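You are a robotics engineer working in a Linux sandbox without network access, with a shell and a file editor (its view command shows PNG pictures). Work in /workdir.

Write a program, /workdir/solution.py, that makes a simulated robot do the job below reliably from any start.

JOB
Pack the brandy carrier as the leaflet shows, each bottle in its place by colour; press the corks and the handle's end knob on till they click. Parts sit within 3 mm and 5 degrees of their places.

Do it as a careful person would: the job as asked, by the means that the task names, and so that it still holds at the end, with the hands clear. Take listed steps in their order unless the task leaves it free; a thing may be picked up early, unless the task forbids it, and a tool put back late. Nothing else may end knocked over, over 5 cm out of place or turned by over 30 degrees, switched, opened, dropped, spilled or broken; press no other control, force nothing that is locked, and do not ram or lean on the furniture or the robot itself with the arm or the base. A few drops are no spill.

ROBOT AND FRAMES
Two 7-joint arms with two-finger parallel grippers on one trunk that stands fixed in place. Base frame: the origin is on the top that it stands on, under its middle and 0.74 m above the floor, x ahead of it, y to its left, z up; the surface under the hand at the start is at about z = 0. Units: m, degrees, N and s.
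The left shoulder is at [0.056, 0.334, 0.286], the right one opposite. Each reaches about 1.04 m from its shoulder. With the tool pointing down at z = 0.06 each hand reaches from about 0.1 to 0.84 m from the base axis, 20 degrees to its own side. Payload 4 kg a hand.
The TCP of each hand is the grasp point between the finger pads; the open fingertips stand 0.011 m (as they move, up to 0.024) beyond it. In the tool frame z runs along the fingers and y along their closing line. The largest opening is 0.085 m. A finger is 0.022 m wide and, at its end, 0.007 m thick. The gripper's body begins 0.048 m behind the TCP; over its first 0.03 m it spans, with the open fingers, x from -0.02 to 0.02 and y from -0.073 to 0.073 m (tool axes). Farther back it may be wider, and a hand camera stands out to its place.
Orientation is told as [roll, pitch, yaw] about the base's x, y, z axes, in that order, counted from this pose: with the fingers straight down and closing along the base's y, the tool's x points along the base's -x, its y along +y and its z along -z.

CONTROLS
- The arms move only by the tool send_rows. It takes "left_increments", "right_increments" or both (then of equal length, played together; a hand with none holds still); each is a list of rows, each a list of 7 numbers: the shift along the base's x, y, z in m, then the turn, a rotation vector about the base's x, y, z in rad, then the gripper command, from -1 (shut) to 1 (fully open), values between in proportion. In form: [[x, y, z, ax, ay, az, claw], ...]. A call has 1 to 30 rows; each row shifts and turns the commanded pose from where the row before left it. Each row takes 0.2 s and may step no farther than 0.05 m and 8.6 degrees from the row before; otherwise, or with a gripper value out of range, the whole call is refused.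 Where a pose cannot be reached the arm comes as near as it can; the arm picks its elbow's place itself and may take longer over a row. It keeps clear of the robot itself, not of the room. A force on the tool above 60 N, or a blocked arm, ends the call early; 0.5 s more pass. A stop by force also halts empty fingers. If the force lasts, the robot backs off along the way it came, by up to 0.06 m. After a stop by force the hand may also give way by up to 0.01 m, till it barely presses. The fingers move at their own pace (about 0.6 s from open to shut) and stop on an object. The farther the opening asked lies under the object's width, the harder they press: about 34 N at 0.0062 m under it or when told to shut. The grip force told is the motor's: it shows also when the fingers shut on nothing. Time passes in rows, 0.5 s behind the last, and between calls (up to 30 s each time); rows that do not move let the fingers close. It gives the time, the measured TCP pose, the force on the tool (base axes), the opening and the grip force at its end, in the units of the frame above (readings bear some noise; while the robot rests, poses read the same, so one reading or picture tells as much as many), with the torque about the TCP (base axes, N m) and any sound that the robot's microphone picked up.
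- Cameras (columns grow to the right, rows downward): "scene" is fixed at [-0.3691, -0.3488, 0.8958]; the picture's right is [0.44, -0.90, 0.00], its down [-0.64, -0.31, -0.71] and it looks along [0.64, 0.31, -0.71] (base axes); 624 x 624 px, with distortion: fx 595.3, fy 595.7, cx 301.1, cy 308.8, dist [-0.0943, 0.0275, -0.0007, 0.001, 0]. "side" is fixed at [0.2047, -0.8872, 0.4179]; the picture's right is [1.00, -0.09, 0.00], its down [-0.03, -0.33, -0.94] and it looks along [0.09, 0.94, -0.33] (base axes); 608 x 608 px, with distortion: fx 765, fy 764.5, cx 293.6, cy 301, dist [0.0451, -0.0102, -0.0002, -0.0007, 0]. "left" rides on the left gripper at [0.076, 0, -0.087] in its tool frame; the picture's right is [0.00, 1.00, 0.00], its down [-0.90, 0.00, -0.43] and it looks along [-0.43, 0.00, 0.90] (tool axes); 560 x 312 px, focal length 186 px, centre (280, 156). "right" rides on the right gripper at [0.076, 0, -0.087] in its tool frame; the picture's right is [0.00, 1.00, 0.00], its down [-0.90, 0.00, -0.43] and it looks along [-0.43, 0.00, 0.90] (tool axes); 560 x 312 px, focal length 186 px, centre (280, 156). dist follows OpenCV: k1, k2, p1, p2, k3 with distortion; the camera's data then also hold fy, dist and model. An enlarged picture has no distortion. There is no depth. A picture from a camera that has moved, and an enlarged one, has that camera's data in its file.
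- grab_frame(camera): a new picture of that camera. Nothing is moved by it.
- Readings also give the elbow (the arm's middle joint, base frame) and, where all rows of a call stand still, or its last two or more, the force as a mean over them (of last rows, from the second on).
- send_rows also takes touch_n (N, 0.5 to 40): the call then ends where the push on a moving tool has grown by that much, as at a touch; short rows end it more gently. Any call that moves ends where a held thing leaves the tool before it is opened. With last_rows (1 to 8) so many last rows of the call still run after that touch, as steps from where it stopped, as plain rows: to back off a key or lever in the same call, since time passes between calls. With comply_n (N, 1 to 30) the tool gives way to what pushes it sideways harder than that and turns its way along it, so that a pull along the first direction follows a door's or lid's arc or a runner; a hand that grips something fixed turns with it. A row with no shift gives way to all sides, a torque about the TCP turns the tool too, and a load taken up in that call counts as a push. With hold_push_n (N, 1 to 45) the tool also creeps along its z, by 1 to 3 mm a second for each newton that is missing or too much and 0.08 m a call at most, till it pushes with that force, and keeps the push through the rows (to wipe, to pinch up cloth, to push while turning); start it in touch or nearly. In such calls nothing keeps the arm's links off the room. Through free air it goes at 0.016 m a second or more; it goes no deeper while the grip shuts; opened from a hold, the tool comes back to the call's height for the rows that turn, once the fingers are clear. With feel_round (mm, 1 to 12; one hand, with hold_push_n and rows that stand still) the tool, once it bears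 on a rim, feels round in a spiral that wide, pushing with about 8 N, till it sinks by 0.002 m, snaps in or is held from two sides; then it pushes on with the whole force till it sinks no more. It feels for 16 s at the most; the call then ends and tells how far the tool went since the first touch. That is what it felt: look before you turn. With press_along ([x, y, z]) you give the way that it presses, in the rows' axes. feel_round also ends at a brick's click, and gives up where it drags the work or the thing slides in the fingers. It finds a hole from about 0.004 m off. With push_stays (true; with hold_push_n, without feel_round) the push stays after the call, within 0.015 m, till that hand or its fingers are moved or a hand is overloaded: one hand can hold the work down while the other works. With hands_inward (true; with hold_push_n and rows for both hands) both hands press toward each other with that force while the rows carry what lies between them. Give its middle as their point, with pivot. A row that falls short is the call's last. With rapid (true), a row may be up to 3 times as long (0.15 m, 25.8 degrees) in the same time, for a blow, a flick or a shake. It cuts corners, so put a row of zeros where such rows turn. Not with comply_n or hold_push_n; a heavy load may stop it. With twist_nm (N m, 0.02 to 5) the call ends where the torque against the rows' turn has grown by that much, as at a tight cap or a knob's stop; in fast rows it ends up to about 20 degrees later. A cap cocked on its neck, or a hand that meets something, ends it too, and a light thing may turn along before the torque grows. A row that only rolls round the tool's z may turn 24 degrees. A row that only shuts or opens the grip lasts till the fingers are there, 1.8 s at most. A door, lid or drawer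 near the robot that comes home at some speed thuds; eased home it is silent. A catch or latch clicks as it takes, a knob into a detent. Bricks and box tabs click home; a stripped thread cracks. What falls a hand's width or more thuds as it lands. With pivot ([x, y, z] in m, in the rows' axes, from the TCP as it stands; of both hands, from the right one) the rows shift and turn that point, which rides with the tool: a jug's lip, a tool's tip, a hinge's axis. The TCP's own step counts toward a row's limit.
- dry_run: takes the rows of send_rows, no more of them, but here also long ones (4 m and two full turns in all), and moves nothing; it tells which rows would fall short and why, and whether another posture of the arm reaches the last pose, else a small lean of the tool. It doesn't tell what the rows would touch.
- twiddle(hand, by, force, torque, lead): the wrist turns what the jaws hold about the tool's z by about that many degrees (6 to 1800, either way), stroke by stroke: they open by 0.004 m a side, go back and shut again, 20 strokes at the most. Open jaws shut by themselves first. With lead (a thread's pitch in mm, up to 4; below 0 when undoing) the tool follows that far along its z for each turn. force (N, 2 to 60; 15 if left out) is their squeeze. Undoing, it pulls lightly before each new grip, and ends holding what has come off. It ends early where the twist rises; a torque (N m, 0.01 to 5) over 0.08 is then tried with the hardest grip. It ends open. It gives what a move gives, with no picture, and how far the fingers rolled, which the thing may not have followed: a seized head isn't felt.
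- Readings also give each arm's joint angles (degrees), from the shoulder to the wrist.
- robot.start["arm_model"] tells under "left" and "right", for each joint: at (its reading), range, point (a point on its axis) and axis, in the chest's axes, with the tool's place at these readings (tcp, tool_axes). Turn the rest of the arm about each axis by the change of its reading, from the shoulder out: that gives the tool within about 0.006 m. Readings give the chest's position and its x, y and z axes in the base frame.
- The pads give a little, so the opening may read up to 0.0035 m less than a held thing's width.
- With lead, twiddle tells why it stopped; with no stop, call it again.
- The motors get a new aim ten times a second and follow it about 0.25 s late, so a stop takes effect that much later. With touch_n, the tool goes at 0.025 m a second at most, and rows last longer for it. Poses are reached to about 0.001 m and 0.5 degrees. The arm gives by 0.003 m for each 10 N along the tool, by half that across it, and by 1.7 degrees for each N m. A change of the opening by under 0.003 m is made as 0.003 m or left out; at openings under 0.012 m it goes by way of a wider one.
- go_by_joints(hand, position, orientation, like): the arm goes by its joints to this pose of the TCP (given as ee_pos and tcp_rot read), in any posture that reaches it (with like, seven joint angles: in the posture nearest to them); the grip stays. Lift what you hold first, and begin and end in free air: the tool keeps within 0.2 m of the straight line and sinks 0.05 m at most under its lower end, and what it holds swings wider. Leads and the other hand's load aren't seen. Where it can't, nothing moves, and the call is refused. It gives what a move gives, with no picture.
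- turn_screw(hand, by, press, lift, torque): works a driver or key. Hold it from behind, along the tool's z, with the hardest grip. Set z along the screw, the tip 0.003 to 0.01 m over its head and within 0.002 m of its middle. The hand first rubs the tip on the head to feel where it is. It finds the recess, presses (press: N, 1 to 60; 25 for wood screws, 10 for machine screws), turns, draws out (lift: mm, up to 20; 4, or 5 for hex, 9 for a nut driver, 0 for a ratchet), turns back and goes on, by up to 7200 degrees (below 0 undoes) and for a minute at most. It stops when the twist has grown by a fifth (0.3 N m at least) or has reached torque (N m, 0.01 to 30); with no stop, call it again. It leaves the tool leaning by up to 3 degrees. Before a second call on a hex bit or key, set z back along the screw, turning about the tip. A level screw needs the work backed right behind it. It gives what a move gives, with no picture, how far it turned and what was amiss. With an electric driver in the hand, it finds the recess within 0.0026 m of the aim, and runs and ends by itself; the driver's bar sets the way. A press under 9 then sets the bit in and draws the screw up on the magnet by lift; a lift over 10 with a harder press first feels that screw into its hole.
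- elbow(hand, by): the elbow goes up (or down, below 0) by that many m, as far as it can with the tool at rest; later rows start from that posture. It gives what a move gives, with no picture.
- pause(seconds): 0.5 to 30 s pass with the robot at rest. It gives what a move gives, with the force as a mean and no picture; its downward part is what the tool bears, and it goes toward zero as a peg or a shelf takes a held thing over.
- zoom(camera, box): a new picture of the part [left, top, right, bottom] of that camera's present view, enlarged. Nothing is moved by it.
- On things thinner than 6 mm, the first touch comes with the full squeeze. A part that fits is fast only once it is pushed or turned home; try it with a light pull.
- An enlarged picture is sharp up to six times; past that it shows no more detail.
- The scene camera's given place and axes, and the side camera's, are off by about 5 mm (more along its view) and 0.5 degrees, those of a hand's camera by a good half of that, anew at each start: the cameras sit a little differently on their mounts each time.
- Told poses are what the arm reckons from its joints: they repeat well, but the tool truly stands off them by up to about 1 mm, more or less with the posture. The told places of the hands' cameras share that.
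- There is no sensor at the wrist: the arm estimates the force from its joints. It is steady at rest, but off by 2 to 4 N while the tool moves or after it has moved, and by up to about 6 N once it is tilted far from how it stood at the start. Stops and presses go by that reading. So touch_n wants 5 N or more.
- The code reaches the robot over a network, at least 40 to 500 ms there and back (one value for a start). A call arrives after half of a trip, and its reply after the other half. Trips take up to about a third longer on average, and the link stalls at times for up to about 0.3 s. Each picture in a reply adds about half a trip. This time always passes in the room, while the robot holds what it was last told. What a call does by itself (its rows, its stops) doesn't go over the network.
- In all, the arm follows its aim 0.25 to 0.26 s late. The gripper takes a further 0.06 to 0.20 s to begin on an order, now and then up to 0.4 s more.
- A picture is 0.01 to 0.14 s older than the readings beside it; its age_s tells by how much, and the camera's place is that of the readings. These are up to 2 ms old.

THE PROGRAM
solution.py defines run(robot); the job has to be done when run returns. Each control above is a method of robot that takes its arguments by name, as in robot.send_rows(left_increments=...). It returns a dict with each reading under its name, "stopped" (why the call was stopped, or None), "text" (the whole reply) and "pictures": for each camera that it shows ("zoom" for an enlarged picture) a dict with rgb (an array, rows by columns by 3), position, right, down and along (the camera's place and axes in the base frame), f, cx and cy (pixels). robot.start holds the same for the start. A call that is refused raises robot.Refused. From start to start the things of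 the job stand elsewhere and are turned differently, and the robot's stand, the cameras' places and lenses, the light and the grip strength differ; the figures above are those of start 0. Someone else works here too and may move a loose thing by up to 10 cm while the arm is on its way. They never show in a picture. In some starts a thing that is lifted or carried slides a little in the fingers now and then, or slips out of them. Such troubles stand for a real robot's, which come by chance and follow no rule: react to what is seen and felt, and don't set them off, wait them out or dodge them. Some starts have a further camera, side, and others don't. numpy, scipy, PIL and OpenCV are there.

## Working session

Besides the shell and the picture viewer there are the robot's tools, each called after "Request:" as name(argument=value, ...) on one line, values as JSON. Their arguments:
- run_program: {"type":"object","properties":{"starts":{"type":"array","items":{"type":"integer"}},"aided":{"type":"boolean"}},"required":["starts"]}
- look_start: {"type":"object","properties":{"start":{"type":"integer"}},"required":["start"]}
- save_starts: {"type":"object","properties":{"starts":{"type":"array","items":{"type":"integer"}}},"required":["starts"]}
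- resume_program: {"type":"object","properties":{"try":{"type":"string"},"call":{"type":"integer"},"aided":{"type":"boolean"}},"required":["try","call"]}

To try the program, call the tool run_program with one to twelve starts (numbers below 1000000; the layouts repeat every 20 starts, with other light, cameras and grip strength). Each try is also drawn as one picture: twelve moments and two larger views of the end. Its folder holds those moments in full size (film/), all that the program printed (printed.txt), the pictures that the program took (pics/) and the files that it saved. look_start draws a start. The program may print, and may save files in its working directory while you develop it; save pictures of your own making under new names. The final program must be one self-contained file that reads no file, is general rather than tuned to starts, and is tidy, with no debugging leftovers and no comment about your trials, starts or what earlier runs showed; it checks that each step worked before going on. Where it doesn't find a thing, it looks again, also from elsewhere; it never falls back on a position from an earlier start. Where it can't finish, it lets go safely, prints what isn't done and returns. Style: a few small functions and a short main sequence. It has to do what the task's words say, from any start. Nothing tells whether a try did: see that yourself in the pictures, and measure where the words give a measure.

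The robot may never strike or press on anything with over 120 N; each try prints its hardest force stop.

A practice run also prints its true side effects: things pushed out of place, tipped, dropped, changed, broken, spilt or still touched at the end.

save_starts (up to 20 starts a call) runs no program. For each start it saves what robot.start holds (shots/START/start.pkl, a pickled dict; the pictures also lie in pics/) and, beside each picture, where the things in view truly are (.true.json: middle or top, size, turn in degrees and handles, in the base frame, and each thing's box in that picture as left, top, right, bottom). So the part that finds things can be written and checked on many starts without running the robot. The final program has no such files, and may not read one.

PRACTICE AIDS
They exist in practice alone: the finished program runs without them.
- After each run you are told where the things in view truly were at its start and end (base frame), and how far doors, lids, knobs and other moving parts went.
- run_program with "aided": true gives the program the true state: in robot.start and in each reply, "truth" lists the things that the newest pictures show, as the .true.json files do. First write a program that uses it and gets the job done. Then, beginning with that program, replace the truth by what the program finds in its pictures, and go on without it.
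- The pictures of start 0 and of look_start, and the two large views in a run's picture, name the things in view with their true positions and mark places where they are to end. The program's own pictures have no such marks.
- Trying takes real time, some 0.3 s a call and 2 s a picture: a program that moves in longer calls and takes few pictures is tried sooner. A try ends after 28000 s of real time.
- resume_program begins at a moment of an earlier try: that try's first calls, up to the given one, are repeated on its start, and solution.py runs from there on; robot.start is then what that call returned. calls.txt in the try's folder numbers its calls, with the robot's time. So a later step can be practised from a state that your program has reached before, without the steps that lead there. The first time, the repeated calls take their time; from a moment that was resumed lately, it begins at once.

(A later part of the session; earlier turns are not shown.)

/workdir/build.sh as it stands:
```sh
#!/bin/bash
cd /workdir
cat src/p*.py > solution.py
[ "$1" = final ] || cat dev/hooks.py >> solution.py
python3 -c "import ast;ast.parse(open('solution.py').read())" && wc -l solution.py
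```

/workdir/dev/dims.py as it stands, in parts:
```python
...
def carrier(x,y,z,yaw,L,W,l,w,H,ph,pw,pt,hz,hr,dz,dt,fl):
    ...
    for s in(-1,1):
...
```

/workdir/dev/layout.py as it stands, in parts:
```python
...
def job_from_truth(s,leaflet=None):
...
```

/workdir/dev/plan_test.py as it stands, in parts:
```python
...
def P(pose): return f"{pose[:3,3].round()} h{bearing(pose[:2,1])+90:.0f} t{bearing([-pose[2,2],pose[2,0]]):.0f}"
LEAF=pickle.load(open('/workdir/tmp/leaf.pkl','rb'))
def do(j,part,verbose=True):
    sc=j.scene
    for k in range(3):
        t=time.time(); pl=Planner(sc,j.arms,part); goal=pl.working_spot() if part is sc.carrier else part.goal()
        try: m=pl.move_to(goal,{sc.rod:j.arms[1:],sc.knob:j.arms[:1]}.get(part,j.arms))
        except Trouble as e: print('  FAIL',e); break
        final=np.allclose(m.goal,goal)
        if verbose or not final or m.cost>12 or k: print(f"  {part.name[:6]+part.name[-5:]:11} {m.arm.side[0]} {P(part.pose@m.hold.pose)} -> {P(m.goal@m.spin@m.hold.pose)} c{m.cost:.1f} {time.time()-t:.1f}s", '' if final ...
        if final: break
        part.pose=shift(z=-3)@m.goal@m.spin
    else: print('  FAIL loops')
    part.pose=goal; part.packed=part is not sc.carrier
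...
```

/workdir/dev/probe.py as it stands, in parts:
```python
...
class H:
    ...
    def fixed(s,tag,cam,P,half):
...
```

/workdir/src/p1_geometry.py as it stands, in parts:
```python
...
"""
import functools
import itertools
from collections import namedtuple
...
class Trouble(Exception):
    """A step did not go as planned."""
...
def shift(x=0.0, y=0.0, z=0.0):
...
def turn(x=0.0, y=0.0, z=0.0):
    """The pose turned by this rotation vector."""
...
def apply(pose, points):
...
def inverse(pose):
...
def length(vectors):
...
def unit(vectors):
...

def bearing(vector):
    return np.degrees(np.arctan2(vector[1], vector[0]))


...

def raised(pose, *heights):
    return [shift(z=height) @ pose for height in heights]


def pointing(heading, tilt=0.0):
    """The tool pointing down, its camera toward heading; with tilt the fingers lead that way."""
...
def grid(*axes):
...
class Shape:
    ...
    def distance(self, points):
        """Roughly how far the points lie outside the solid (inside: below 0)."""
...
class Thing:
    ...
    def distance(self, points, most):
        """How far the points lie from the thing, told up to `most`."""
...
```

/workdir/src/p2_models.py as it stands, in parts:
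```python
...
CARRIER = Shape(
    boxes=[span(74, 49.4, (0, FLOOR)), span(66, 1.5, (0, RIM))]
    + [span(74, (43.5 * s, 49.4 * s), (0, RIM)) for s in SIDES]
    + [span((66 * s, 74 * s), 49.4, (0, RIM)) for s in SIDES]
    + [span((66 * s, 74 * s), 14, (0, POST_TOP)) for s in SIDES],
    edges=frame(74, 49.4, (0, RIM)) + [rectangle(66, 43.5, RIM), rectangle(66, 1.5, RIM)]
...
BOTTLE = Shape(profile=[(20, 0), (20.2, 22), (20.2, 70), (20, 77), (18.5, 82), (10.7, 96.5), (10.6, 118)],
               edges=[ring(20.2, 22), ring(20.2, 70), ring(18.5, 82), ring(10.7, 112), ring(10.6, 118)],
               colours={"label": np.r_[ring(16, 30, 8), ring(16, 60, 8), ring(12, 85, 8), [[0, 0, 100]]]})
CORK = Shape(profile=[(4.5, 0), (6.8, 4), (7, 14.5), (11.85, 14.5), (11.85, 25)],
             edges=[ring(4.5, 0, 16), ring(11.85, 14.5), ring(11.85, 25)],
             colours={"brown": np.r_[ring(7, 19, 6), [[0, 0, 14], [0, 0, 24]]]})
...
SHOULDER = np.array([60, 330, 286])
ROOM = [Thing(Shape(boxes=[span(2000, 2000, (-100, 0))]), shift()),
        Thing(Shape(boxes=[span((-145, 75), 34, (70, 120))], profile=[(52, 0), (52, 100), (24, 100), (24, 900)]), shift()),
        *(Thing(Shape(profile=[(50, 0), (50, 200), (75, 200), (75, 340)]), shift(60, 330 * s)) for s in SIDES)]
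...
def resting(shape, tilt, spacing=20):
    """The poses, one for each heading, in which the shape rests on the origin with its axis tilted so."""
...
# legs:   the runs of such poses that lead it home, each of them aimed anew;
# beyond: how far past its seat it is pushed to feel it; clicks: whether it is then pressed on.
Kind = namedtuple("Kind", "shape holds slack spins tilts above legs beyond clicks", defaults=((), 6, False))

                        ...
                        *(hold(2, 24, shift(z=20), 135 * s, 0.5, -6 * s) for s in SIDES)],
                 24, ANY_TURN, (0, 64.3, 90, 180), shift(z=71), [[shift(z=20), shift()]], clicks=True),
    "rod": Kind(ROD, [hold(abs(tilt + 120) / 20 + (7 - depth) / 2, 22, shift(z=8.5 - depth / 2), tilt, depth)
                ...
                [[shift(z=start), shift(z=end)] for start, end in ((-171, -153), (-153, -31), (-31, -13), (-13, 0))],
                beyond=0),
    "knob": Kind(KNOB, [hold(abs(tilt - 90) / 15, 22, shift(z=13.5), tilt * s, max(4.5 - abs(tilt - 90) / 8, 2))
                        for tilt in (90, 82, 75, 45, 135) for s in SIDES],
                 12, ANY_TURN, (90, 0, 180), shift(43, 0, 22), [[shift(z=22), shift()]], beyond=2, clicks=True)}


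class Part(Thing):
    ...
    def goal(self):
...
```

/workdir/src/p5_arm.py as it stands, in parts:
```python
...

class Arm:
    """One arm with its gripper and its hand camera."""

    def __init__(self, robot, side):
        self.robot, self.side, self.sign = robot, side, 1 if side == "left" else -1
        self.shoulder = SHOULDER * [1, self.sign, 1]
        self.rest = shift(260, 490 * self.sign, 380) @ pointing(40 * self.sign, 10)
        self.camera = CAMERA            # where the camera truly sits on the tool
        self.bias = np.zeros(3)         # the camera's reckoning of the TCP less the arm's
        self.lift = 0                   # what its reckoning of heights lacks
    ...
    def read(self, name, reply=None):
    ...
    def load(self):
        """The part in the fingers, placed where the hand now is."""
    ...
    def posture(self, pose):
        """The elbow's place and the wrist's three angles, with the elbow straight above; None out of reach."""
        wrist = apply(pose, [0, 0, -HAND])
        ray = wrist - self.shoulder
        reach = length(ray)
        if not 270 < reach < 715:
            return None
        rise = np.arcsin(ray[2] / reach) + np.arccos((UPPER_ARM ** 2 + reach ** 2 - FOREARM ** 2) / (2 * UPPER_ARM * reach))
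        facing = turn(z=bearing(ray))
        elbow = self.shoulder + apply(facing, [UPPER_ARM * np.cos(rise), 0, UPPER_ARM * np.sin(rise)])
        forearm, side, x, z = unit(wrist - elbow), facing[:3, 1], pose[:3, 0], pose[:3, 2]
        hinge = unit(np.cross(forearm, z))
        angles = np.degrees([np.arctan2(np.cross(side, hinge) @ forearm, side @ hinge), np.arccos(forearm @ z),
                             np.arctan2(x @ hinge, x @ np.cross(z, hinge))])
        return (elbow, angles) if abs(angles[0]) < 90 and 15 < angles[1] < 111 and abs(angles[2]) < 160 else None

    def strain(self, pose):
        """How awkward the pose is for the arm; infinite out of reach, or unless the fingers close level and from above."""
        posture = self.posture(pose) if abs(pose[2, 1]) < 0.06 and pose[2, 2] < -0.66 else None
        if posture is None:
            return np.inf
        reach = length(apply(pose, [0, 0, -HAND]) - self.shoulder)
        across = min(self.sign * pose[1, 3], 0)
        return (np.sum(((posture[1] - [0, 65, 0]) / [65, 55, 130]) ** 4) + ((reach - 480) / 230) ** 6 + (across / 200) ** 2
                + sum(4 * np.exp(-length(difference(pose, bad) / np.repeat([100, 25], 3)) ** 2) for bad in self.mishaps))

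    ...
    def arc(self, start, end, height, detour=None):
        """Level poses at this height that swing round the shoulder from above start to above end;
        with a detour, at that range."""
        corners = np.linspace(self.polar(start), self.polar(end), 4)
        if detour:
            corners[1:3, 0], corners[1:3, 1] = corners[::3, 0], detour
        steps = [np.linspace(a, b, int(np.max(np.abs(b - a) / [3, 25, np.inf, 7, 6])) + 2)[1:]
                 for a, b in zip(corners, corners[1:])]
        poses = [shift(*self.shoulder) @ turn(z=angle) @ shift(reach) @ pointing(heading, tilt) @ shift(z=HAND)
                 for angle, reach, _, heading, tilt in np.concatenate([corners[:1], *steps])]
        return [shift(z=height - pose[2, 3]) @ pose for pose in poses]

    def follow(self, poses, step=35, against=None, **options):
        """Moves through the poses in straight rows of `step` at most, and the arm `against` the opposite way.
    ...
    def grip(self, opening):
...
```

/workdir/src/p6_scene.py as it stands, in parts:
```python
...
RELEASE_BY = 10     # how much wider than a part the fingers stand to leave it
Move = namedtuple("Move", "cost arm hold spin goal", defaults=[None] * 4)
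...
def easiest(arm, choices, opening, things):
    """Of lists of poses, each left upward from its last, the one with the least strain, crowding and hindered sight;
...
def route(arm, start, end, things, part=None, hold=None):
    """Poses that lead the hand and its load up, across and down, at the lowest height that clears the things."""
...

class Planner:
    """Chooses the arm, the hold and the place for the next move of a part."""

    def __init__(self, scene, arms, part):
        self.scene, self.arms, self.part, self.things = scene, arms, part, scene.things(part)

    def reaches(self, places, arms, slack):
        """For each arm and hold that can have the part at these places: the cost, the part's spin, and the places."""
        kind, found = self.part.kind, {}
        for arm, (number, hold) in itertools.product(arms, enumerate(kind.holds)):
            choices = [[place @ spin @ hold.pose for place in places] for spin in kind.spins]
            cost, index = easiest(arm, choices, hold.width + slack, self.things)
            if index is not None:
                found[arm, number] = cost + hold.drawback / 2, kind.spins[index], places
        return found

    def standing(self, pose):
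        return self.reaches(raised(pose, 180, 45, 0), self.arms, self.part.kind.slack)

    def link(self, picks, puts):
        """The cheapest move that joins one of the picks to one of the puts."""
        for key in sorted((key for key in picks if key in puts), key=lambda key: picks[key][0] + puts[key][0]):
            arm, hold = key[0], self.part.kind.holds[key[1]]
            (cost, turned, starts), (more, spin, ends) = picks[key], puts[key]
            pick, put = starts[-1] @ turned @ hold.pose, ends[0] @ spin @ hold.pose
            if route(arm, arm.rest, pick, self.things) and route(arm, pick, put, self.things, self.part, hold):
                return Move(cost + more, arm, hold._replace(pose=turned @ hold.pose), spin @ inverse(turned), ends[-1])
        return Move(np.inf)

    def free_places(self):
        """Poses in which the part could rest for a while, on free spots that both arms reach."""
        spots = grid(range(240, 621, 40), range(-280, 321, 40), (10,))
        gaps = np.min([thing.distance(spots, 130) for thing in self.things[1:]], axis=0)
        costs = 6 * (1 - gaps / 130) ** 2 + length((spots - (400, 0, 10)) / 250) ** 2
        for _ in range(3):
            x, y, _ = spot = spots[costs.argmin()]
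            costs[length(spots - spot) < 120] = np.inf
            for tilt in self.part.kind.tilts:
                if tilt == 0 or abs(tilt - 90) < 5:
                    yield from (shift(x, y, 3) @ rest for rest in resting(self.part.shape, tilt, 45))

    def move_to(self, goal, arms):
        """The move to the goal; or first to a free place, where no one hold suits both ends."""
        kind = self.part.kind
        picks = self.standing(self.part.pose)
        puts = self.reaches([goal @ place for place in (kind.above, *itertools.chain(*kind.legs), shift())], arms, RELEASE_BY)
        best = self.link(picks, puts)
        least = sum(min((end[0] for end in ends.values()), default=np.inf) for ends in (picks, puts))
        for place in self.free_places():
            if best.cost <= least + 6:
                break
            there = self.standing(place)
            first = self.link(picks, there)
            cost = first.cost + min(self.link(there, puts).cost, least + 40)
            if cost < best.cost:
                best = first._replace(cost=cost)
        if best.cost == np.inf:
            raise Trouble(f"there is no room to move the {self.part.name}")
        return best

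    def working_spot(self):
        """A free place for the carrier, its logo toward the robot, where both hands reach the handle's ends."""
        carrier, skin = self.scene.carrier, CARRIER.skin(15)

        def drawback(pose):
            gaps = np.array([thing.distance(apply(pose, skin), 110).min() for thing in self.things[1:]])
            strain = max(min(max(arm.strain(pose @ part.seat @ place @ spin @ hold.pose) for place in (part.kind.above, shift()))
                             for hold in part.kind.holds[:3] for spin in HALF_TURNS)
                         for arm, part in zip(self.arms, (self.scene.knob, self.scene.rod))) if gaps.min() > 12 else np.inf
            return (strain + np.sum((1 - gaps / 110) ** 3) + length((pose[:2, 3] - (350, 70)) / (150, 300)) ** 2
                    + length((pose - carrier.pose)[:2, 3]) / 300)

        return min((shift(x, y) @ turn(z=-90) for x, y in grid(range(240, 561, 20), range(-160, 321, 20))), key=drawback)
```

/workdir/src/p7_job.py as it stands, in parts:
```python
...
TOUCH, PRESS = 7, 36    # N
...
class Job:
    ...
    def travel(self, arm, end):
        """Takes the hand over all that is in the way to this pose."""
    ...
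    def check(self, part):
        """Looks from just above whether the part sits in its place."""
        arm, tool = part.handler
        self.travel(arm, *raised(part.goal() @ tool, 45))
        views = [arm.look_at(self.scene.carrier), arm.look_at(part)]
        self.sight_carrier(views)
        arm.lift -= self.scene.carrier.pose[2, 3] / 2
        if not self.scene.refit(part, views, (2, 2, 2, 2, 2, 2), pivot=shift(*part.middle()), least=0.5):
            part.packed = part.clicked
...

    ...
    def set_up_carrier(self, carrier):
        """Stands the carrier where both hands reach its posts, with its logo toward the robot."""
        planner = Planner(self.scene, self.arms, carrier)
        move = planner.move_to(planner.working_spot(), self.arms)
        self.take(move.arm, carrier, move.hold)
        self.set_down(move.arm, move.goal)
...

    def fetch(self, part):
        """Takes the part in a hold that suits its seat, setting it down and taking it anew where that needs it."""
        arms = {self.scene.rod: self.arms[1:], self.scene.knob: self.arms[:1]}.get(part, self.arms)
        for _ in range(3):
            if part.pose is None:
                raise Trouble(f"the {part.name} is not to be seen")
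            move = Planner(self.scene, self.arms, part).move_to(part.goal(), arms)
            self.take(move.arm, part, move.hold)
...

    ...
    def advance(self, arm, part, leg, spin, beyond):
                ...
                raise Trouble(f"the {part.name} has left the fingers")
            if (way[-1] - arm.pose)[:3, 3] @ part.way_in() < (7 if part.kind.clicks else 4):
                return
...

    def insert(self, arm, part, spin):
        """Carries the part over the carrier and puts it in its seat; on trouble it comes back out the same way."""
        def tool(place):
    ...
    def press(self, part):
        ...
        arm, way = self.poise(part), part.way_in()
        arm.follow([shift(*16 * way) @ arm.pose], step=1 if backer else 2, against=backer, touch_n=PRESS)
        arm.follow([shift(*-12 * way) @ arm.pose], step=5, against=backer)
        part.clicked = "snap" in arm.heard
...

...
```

View /workdir/tmp/m.png

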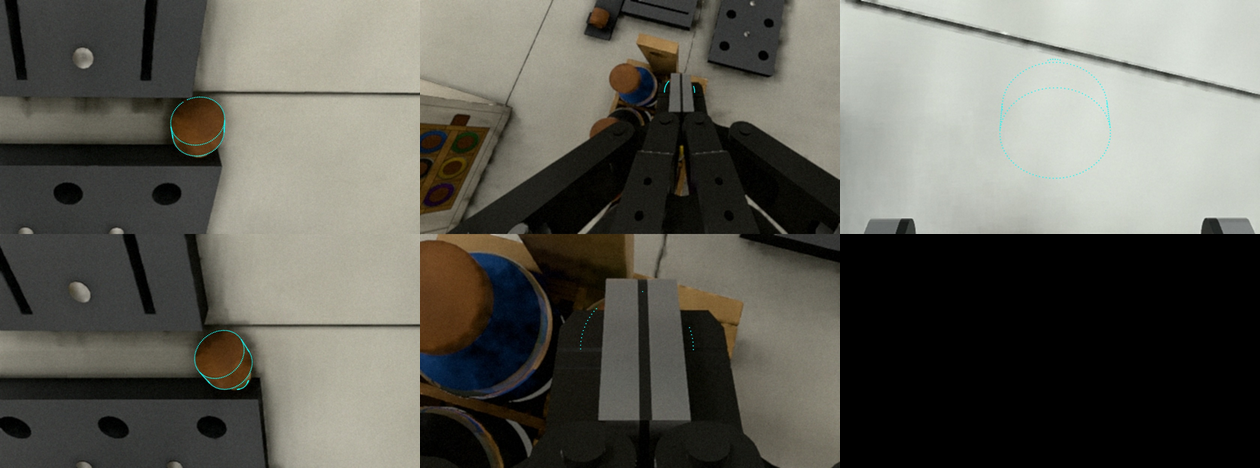

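```bash
cd /workdir; export OMP_NUM_THREADS=1 OPENBLAS_NUM_THREADS=1
python3 - <<'EOF'
import re
def sub(f,a,b,n=1):
    s=open(f).read(); assert s.count(a)>=1,(f,a); open(f,'w').write(s.replace(a,b) if n==0 else s.replace(a,b,n))
p1,p2,p5,p6,p7=[f'src/{n}.py' for n in ('p1_geometry','p2_models','p5_arm','p6_scene','p7_job')]
sub(p1,'import functools\n','import copy\nimport functools\n')
sub(p1,'''def raised(pose, *heights):
    return [shift(z=height) @ pose for height in heights]


''','')
sub(p1,'''def bearing(vector):''','''def cross(a, b):
    return np.array([a[1] * b[2] - a[2] * b[1], a[2] * b[0] - a[0] * b[2], a[0] * b[1] - a[1] * b[0]])


def bearing(vector):''')
sub(p5,'np.cross(','cross(',0)
sub(p5,'''class Arm:
''','''def off_shoulder(tool):
    """The tool's pose, moved aside as far as the nearer shoulder needs at that height."""
    away = tool[:2, 3] - SHOULDER[:2] * (1, np.sign(tool[1, 3]))
    return shift(*unit(away) * max(np.interp(tool[2, 3], (130, 230), (70, 145)) - length(away), 0)) @ tool


def raised(tool, *heights):
    return [off_shoulder(shift(z=height) @ tool) for height in heights]


class Arm:
''')
sub(p5,'return [shift(z=height - pose[2, 3]) @ pose for pose in poses]','return [off_shoulder(shift(z=height - pose[2, 3]) @ pose) for pose in poses]')
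sub(p5,'[65, 55, 130]) ** 4) + ((reach - 480) / 230) ** 6','[65, 48, 130]) ** 4) + ((reach - 492) / 195) ** 8')
sub(p2,'''# beyond: how far past its seat it is pushed to feel it; clicks: whether it is then pressed on.
Kind = namedtuple("Kind", "shape holds slack spins tilts above legs beyond clicks", defaults=((), 6, False))''',
'''# beyond: how far past its seat it is pushed to feel it, and short: how far before its seat it may stop;
# clicks: whether it is then pressed on; hands: those that may put it in.
Kind = namedtuple("Kind", "shape holds slack spins tilts above legs beyond short clicks hands",
                  defaults=((), 6, 4, False, ("left", "right")))''')
sub(p2,'[[shift(z=20), shift()]], clicks=True)','[[shift(z=20), shift()]], short=7, clicks=True)')
sub(p2,'                beyond=0),','                beyond=0, hands=("right",)),')
sub(p2,'[[shift(z=22), shift()]], beyond=2, clicks=True)}','[[shift(z=22), shift()]],\n                 beyond=2, clicks=True, hands=("left",))}')
sub(p7,'< (7 if part.kind.clicks else 4):','< part.kind.short:')
sub(p7,'''        arms = {self.scene.rod: self.arms[1:], self.scene.knob: self.arms[:1]}.get(part, self.arms)
''','')
sub(p7,'.move_to(part.goal(), arms)','.move_to(part.goal())')
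sub(p7,'''        planner = Planner(self.scene, self.arms, carrier)
        move = planner.move_to(planner.working_spot(), self.arms)
''','''        move = Planner(self.scene, self.arms, carrier).move_to(working_spot(self.scene, self.arms))
''')
sub(p7,'''shift(*16 * way) @ arm.pose], step=1 if backer else 2, against=backer, touch_n=PRESS)
        arm.follow([shift(*-12 * way) @ arm.pose], step=5, against=backer)''','''shift(*28 * way) @ arm.pose], step=2, against=backer, touch_n=PRESS)
        arm.follow([shift(*-30 * way) @ arm.pose], step=5, against=backer)''')
sub(p7,'''        self.travel(arm, *raised(part.goal() @ tool, 45))
''','''        self.travel(arm, *raised(part.goal() @ tool, 45))
        if arm.opening < 5:
            arm.grip(35)
''')
s=open(p6).read()
a=s.index('class Planner:')
s=s[:a]+'''class Planner:
    """Chooses the arm, the hold and the place for the next move of a part."""

    def __init__(self, scene, arms, part):
        self.arms, self.part, self.things = arms, part, scene.things(part)

    def reaches(self, places, arms, slack):
        """For each arm and hold that can have the part at these places: the cost, the part's spin, and the places."""
        kind, found = self.part.kind, {}
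        for number, hold in enumerate(kind.holds):
            choices = [[off_shoulder(place @ spin @ hold.pose) for place in places] for spin in kind.spins]
            for arm in arms:
                cost, index = easiest(arm, choices, hold.width + slack, self.things)
                if index is not None:
                    found[arm, number] = cost + hold.drawback / 2, kind.spins[index], places
        return found

    def standing(self, pose):
        return self.reaches([shift(z=height) @ pose for height in (180, 45, 0)], self.arms, self.part.kind.slack)

    def seated(self, goal):
        kind = self.part.kind
        places = [goal @ place for place in (kind.above, *itertools.chain(*kind.legs), shift())]
        return self.reaches(places, [arm for arm in self.arms if arm.side in kind.hands], RELEASE_BY)

    def link(self, picks, puts):
        """The cheapest move that joins one of the picks to one of the puts."""
        for key in sorted((key for key in picks if key in puts), key=lambda key: picks[key][0] + puts[key][0]):
            arm, hold = key[0], self.part.kind.holds[key[1]]
            (cost, turned, starts), (more, spin, ends) = picks[key], puts[key]
            pick, put = starts[-1] @ turned @ hold.pose, ends[0] @ spin @ hold.pose
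            if route(arm, arm.rest, pick, self.things) and route(arm, pick, put, self.things, self.part, hold):
                return Move(cost + more, arm, hold._replace(pose=turned @ hold.pose), spin @ inverse(turned), ends[-1])
        return Move(np.inf)

    def free_places(self):
        """Poses in which the part could rest for a while, on free spots that both arms reach."""
        spots = grid(range(240, 621, 40), range(-280, 321, 40), (10,))
        gaps = np.min([thing.distance(spots, 130) for thing in self.things[1:]], axis=0)
        costs = 6 * (1 - gaps / 130) ** 2 + length((spots - (400, 0, 10)) / 250) ** 2
        for _ in range(3):
            x, y, _ = spot = spots[costs.argmin()]
            costs[length(spots - spot) < 120] = np.inf
            for tilt in self.part.kind.tilts:
                if tilt == 0 or abs(tilt - 90) < 5:
                    yield from (shift(x, y, 3) @ rest for rest in resting(self.part.shape, tilt, 45))

    def move_to(self, goal):
        """The move to the goal; or first to a free place, where no one hold suits both ends."""
        picks, puts = self.standing(self.part.pose), self.seated(goal)
        best = self.link(picks, puts)
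        least = sum(min((end[0] for end in ends.values()), default=np.inf) for ends in (picks, puts))
        for place in self.free_places():
            if best.cost <= least + 6:
                break
            there = self.standing(place)
            first = self.link(picks, there)
            cost = first.cost + min(self.link(there, puts).cost, least + 40)
            if cost < best.cost:
                best = first._replace(cost=cost)
        if best.cost == np.inf:
            raise Trouble(f"there is no room to move the {self.part.name}")
        return best


def working_spot(scene, arms):
    """A free place for the carrier, its logo toward the robot, that leaves the hands most room for what follows."""
    things, skin = scene.things(scene.carrier, ROOM[0]), CARRIER.skin(15)

    def crowding(pose):
        gaps = np.array([thing.distance(apply(pose, skin), 110).min() for thing in things])
        return (2 * np.sum((1 - gaps / 110) ** 3) + 4 * np.sum(np.maximum(1 - gaps / 40, 0)) + 1000 * (gaps.min() < 12)
                + length((pose[:2, 3] - (380, 70)) / (150, 300)) ** 2)

    def effort(pose):
        trial, total = copy.deepcopy(scene), 0
        trial.carrier.pose = pose
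        for part in trial.parts:
            if part.pose is not None and len(part.kind.holds) <= 10:
                planner = Planner(trial, arms, part)
                total += min(planner.link(planner.standing(part.pose), planner.seated(part.goal())).cost, 25)
            part.pose = part.goal()
        return total

    spots = sorted((shift(x, y) @ turn(z=-90) for x, y in grid(range(280, 541, 20), range(-140, 321, 20))), key=crowding)
    return min(spots[:24:2], key=lambda pose: crowding(pose) + effort(pose) / 2)
'''
open(p6,'w').write(s)
s=open('dev/plan_test.py').read()
s=s.replace("goal=pl.working_spot() if","goal=working_spot(sc,j.arms) if").replace("pl.move_to(goal,{sc.rod:j.arms[1:],sc.knob:j.arms[:1]}.get(part,j.arms))","pl.move_to(goal)")
open('dev/plan_test.py','w').write(s)
EOF
cat > tmp/t3.py <<'EOF'
import sys; sys.path.insert(0,'/workdir/dev')
from plan_test import *
B=[];C=[];K=[]
for s in range(20):
    j=job_from_truth(s,LEAF.get(s)); sc=j.scene; r=sc.fixed[4].pose[:2,3]
    B+=[p.pose[:2,3]-r for p in sc.parts[2:8]]; C+=[p.pose[:2,3]-r for p in sc.parts[8:14] if p.pose is not None]; K.append(sc.carrier.pose[:2,3]-r)
    L=LEAF.get(s); print(s,r.round(), None if L is None else ((L[:2,3]-r).round(), round(bearing(L[:,1])-90)),end=' | ')
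for X in B,C,K: X=np.array(X); print(len(X),X.min(0),X.max(0),X.mean(0),X.std(0))
EOF
python3 tmp/t3.py; python3 dev/plan_test.py v 19
```

```text
0 [ 401. -200.] (array([ 47., 652.]), -16) | 1 [ 501. -250.] (array([ 99., 566.]), 0) | 2 [ 501. -250.] (array([ 47., 550.]), -16) | 3 [ 501. -150.] None | 4 [ 501. -200.] None | 5 [ 451. -300.] None | 6 [ 401. -300.] None | 7 [ 501. -300.] None | 8 [ 401. -300.] None | 9 [ 501. -400.] None | 10 [ 501. -350.] None | 11 [ 501. -250.] None | 12 [ 501. -250.] None | 13 [ 501. -400.] None | 14 [ 501. -200.] None | 15 [ 451. -250.] None | 16 [ 501. -300.] None | 17 [ 501. -350.] None | 18 [ 501. -350.] None | 19 [ 501. -250.] None | 120 [-419.  282.] [ 24. 753.] [-149.28  532.61] [105.91 103.42]
120 [-416. -168.] [158. 461.] [-158.12  150.75] [156.89 140.71]
20 [-321.  260.] [-96. 355.] [-173.75  307.9 ] [62.65 26.96]
start 19
  carrierrier l [383. 171. 166.] h16 t0 -> [400. 150. 166.] h0 t0 c0.0 12.5s 
  left c card r [ 444. -175.   60.] h0 t-15 -> [424. 102.  64.] h0 t-15 c4.2 0.4s 
  right  card r [ 444. -125.   60.] h0 t-15 -> [424.  58.  64.] h0 t-15 c3.6 0.5s 
  red boottle l [350. 353. 124.] h0 t-10 -> [424. 123. 132.] h-60 t-10 c0.4 1.7s 
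  black ottle l [415. 254. 122.] h-15 t0 -> [422.  80. 130.] h-45 t0 c0.1 1.7s 
  blue bottle l [239. 273. 124.] h-15 t-20 -> [425.  40. 132.] h60 t-20 c1.5 2.4s 
  purpleottle l [428. 432. 124.] h60 t-10 -> [376. 123. 132.] h225 t-10 c0.7 2.5s 
  yellowottle l [ 85. 226. 123.] h-75 t-40 -> [367.  74. 131.] h210 t-40 c4.8 3.3s 
  green ottle r [239. 204. 122.] h75 t0 -> [378.  35. 130.] h120 t0 c2.1 2.9s 
  red bo cork l [ 234. -285.   38.] h-75 t10 -> [421. 128. 152.] h-60 t10 c3.5 1.9s 
  black  cork l [254.  42.  38.] h-60 t-10 -> [422.  77. 152.] h270 t-10 c1.3 3.0s 
  blue b cork r [163. 117.  38.] h75 t0 -> [422.  35. 151.] h60 t0 c1.5 3.1s 
  purple cork l [411. -52.  38.] h270 t-10 -> [375. 123. 152.] h225 t-10 c1.6 4.1s 
  yellow cork l [265. -24.  38.] h-60 t0 -> [378.  80. 151.] h-45 t0 c1.2 3.6s 
  green  cork r [600. -73.  38.] h-15 t10 -> [375.  37. 152.] h-45 t10 c1.4 3.5s 
  handlee rod r [ 501. -344.   41.] h270 t-30 -> [400. -18. 167.] h270 t-30 c3.2 0.1s 
  end kn knob l [501. -82.  44.] h270 t-0 -> [400. 168. 172.] h270 t0 c7.3 0.2s 
  total 48s
```

```bash
cd /workdir; export OMP_NUM_THREADS=1 OPENBLAS_NUM_THREADS=1
python3 - <<'EOF'
s=open('src/p6_scene.py').read()
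s=s.replace('''        for part in trial.parts:
            if part.pose is not None and len(part.kind.holds) <= 10:''','''        for part, real in zip(trial.parts, scene.parts):
            if real.pose is not None and real.shape not in (BOTTLE, CORK):''')
open('src/p6_scene.py','w').write(s)
import pickle,glob,numpy as np
L=pickle.load(open('tmp/leaf.pkl','rb'))
for f in sorted(glob.glob('runs/012_start*/plan02.pkl'))+sorted(glob.glob('runs/011_start*/survey03.pkl')):
    s=int(f.split('start')[1].split('/')[0])%20; d=pickle.load(open(f,'rb'))
    if len(d['fixed'])>1:
        L[s]=d['fixed'][1]; print(s,(d['fixed'][1]-d['fixed'][0])[:2,3].round(),round(np.degrees(np.arctan2(L[s][1,1],L[s][0,1]))-90),end=' | ')
pickle.dump(L,open('tmp/leaf.pkl','wb')); print(sorted(L))
EOF
cat > dev/rand_test.py <<'EOF'
import sys; sys.path.insert(0,'/workdir/dev')
from plan_test import *
SRC=[job_from_truth(s,LEAF.get(s)).scene for s in range(20)]
def random_job(seed):
    g=np.random.default_rng(seed); s=g.choice(sorted(LEAF)); j=job_from_truth(s,LEAF[s]); sc=j.scene; r=sc.fixed[4].pose[:2,3]
    for p in [sc.carrier]+sc.parts[2:14]: p.pose=None
    for i,p in [(-1,sc.carrier)]+list(enumerate(sc.parts))[2:14]:
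        while True:
            o=SRC[g.integers(20)]; q=o.carrier if i<0 else o.parts[g.integers(2,8) if i<8 else g.integers(8,14)]
            if q.pose is None: continue
            xy=q.pose[:2,3]-o.fixed[4].pose[:2,3]+r+g.normal(0,20,2); pose=shift(*xy)@turn(z=g.uniform(0,360))
            if i>=8 and g.random()<0.06: pose=pose@resting(CORK,64.3)[0]
            sk=apply(pose,p.shape.skin(10))
            if xy[0]>40 and min(t.distance(sk,50).min() for t in sc.things(ROOM[0]))>(22 if i<8 else 15): p.pose=pose; break
    return j
if __name__=='__main__':
  for s in range(int(sys.argv[1]),int(sys.argv[2])):
    j=random_job(s); t0=time.time(); print('rand',s,flush=True)
    for part in [j.scene.carrier]+j.scene.parts: do(j,part,len(sys.argv)>3)
EOF
(python3 dev/plan_test.py q 0 1 2 3 4 5 6 7 8 9 10 11 12 13 14 15 16 17 18 > tmp/plan_all.txt 2>&1 &); (python3 dev/rand_test.py 0 40 > tmp/rand_a.txt 2>&1 &) ; ./build.sh; sleep 240; cat tmp/plan_all.txt tmp/rand_a.txt
```

```text
13 [ 56. 631.] -4 | 14 [ 84. 511.] -8 | 17 [-28. 583.] 0 | 18 [ 68. 639.] 4 | 19 [ 52. 511.] -8 | 0 [ 40. 647.] -12 | 5 [ 24. 643.] 0 | 6 [ 80. 591.] 4 | 9 [ 60. 631.] 8 | 12 [ 84. 519.] 0 | 15 [ 76. 539.] 4 | 16 [ 68. 667.] -4 | 10 [ 92. 619.] 4 | 11 [ 48. 519.] 8 | 12 [ 80. 523.] 0 | 5 [ 28. 647.] 0 | 6 [ 80. 587.] 4 | 7 [ 88. 527.] -4 | 9 [ 64. 635.] 8 | [0, 1, 2, 5, 6, 7, 9, 10, 11, 12, 13, 14, 15, 16, 17, 18, 19]
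1336 solution.py
rand 0
rand 1
rand 2
rand 3
rand 4
rand 5
  FAIL there is no room to move the red bottle's cork
rand 6
rand 7
rand 8
```

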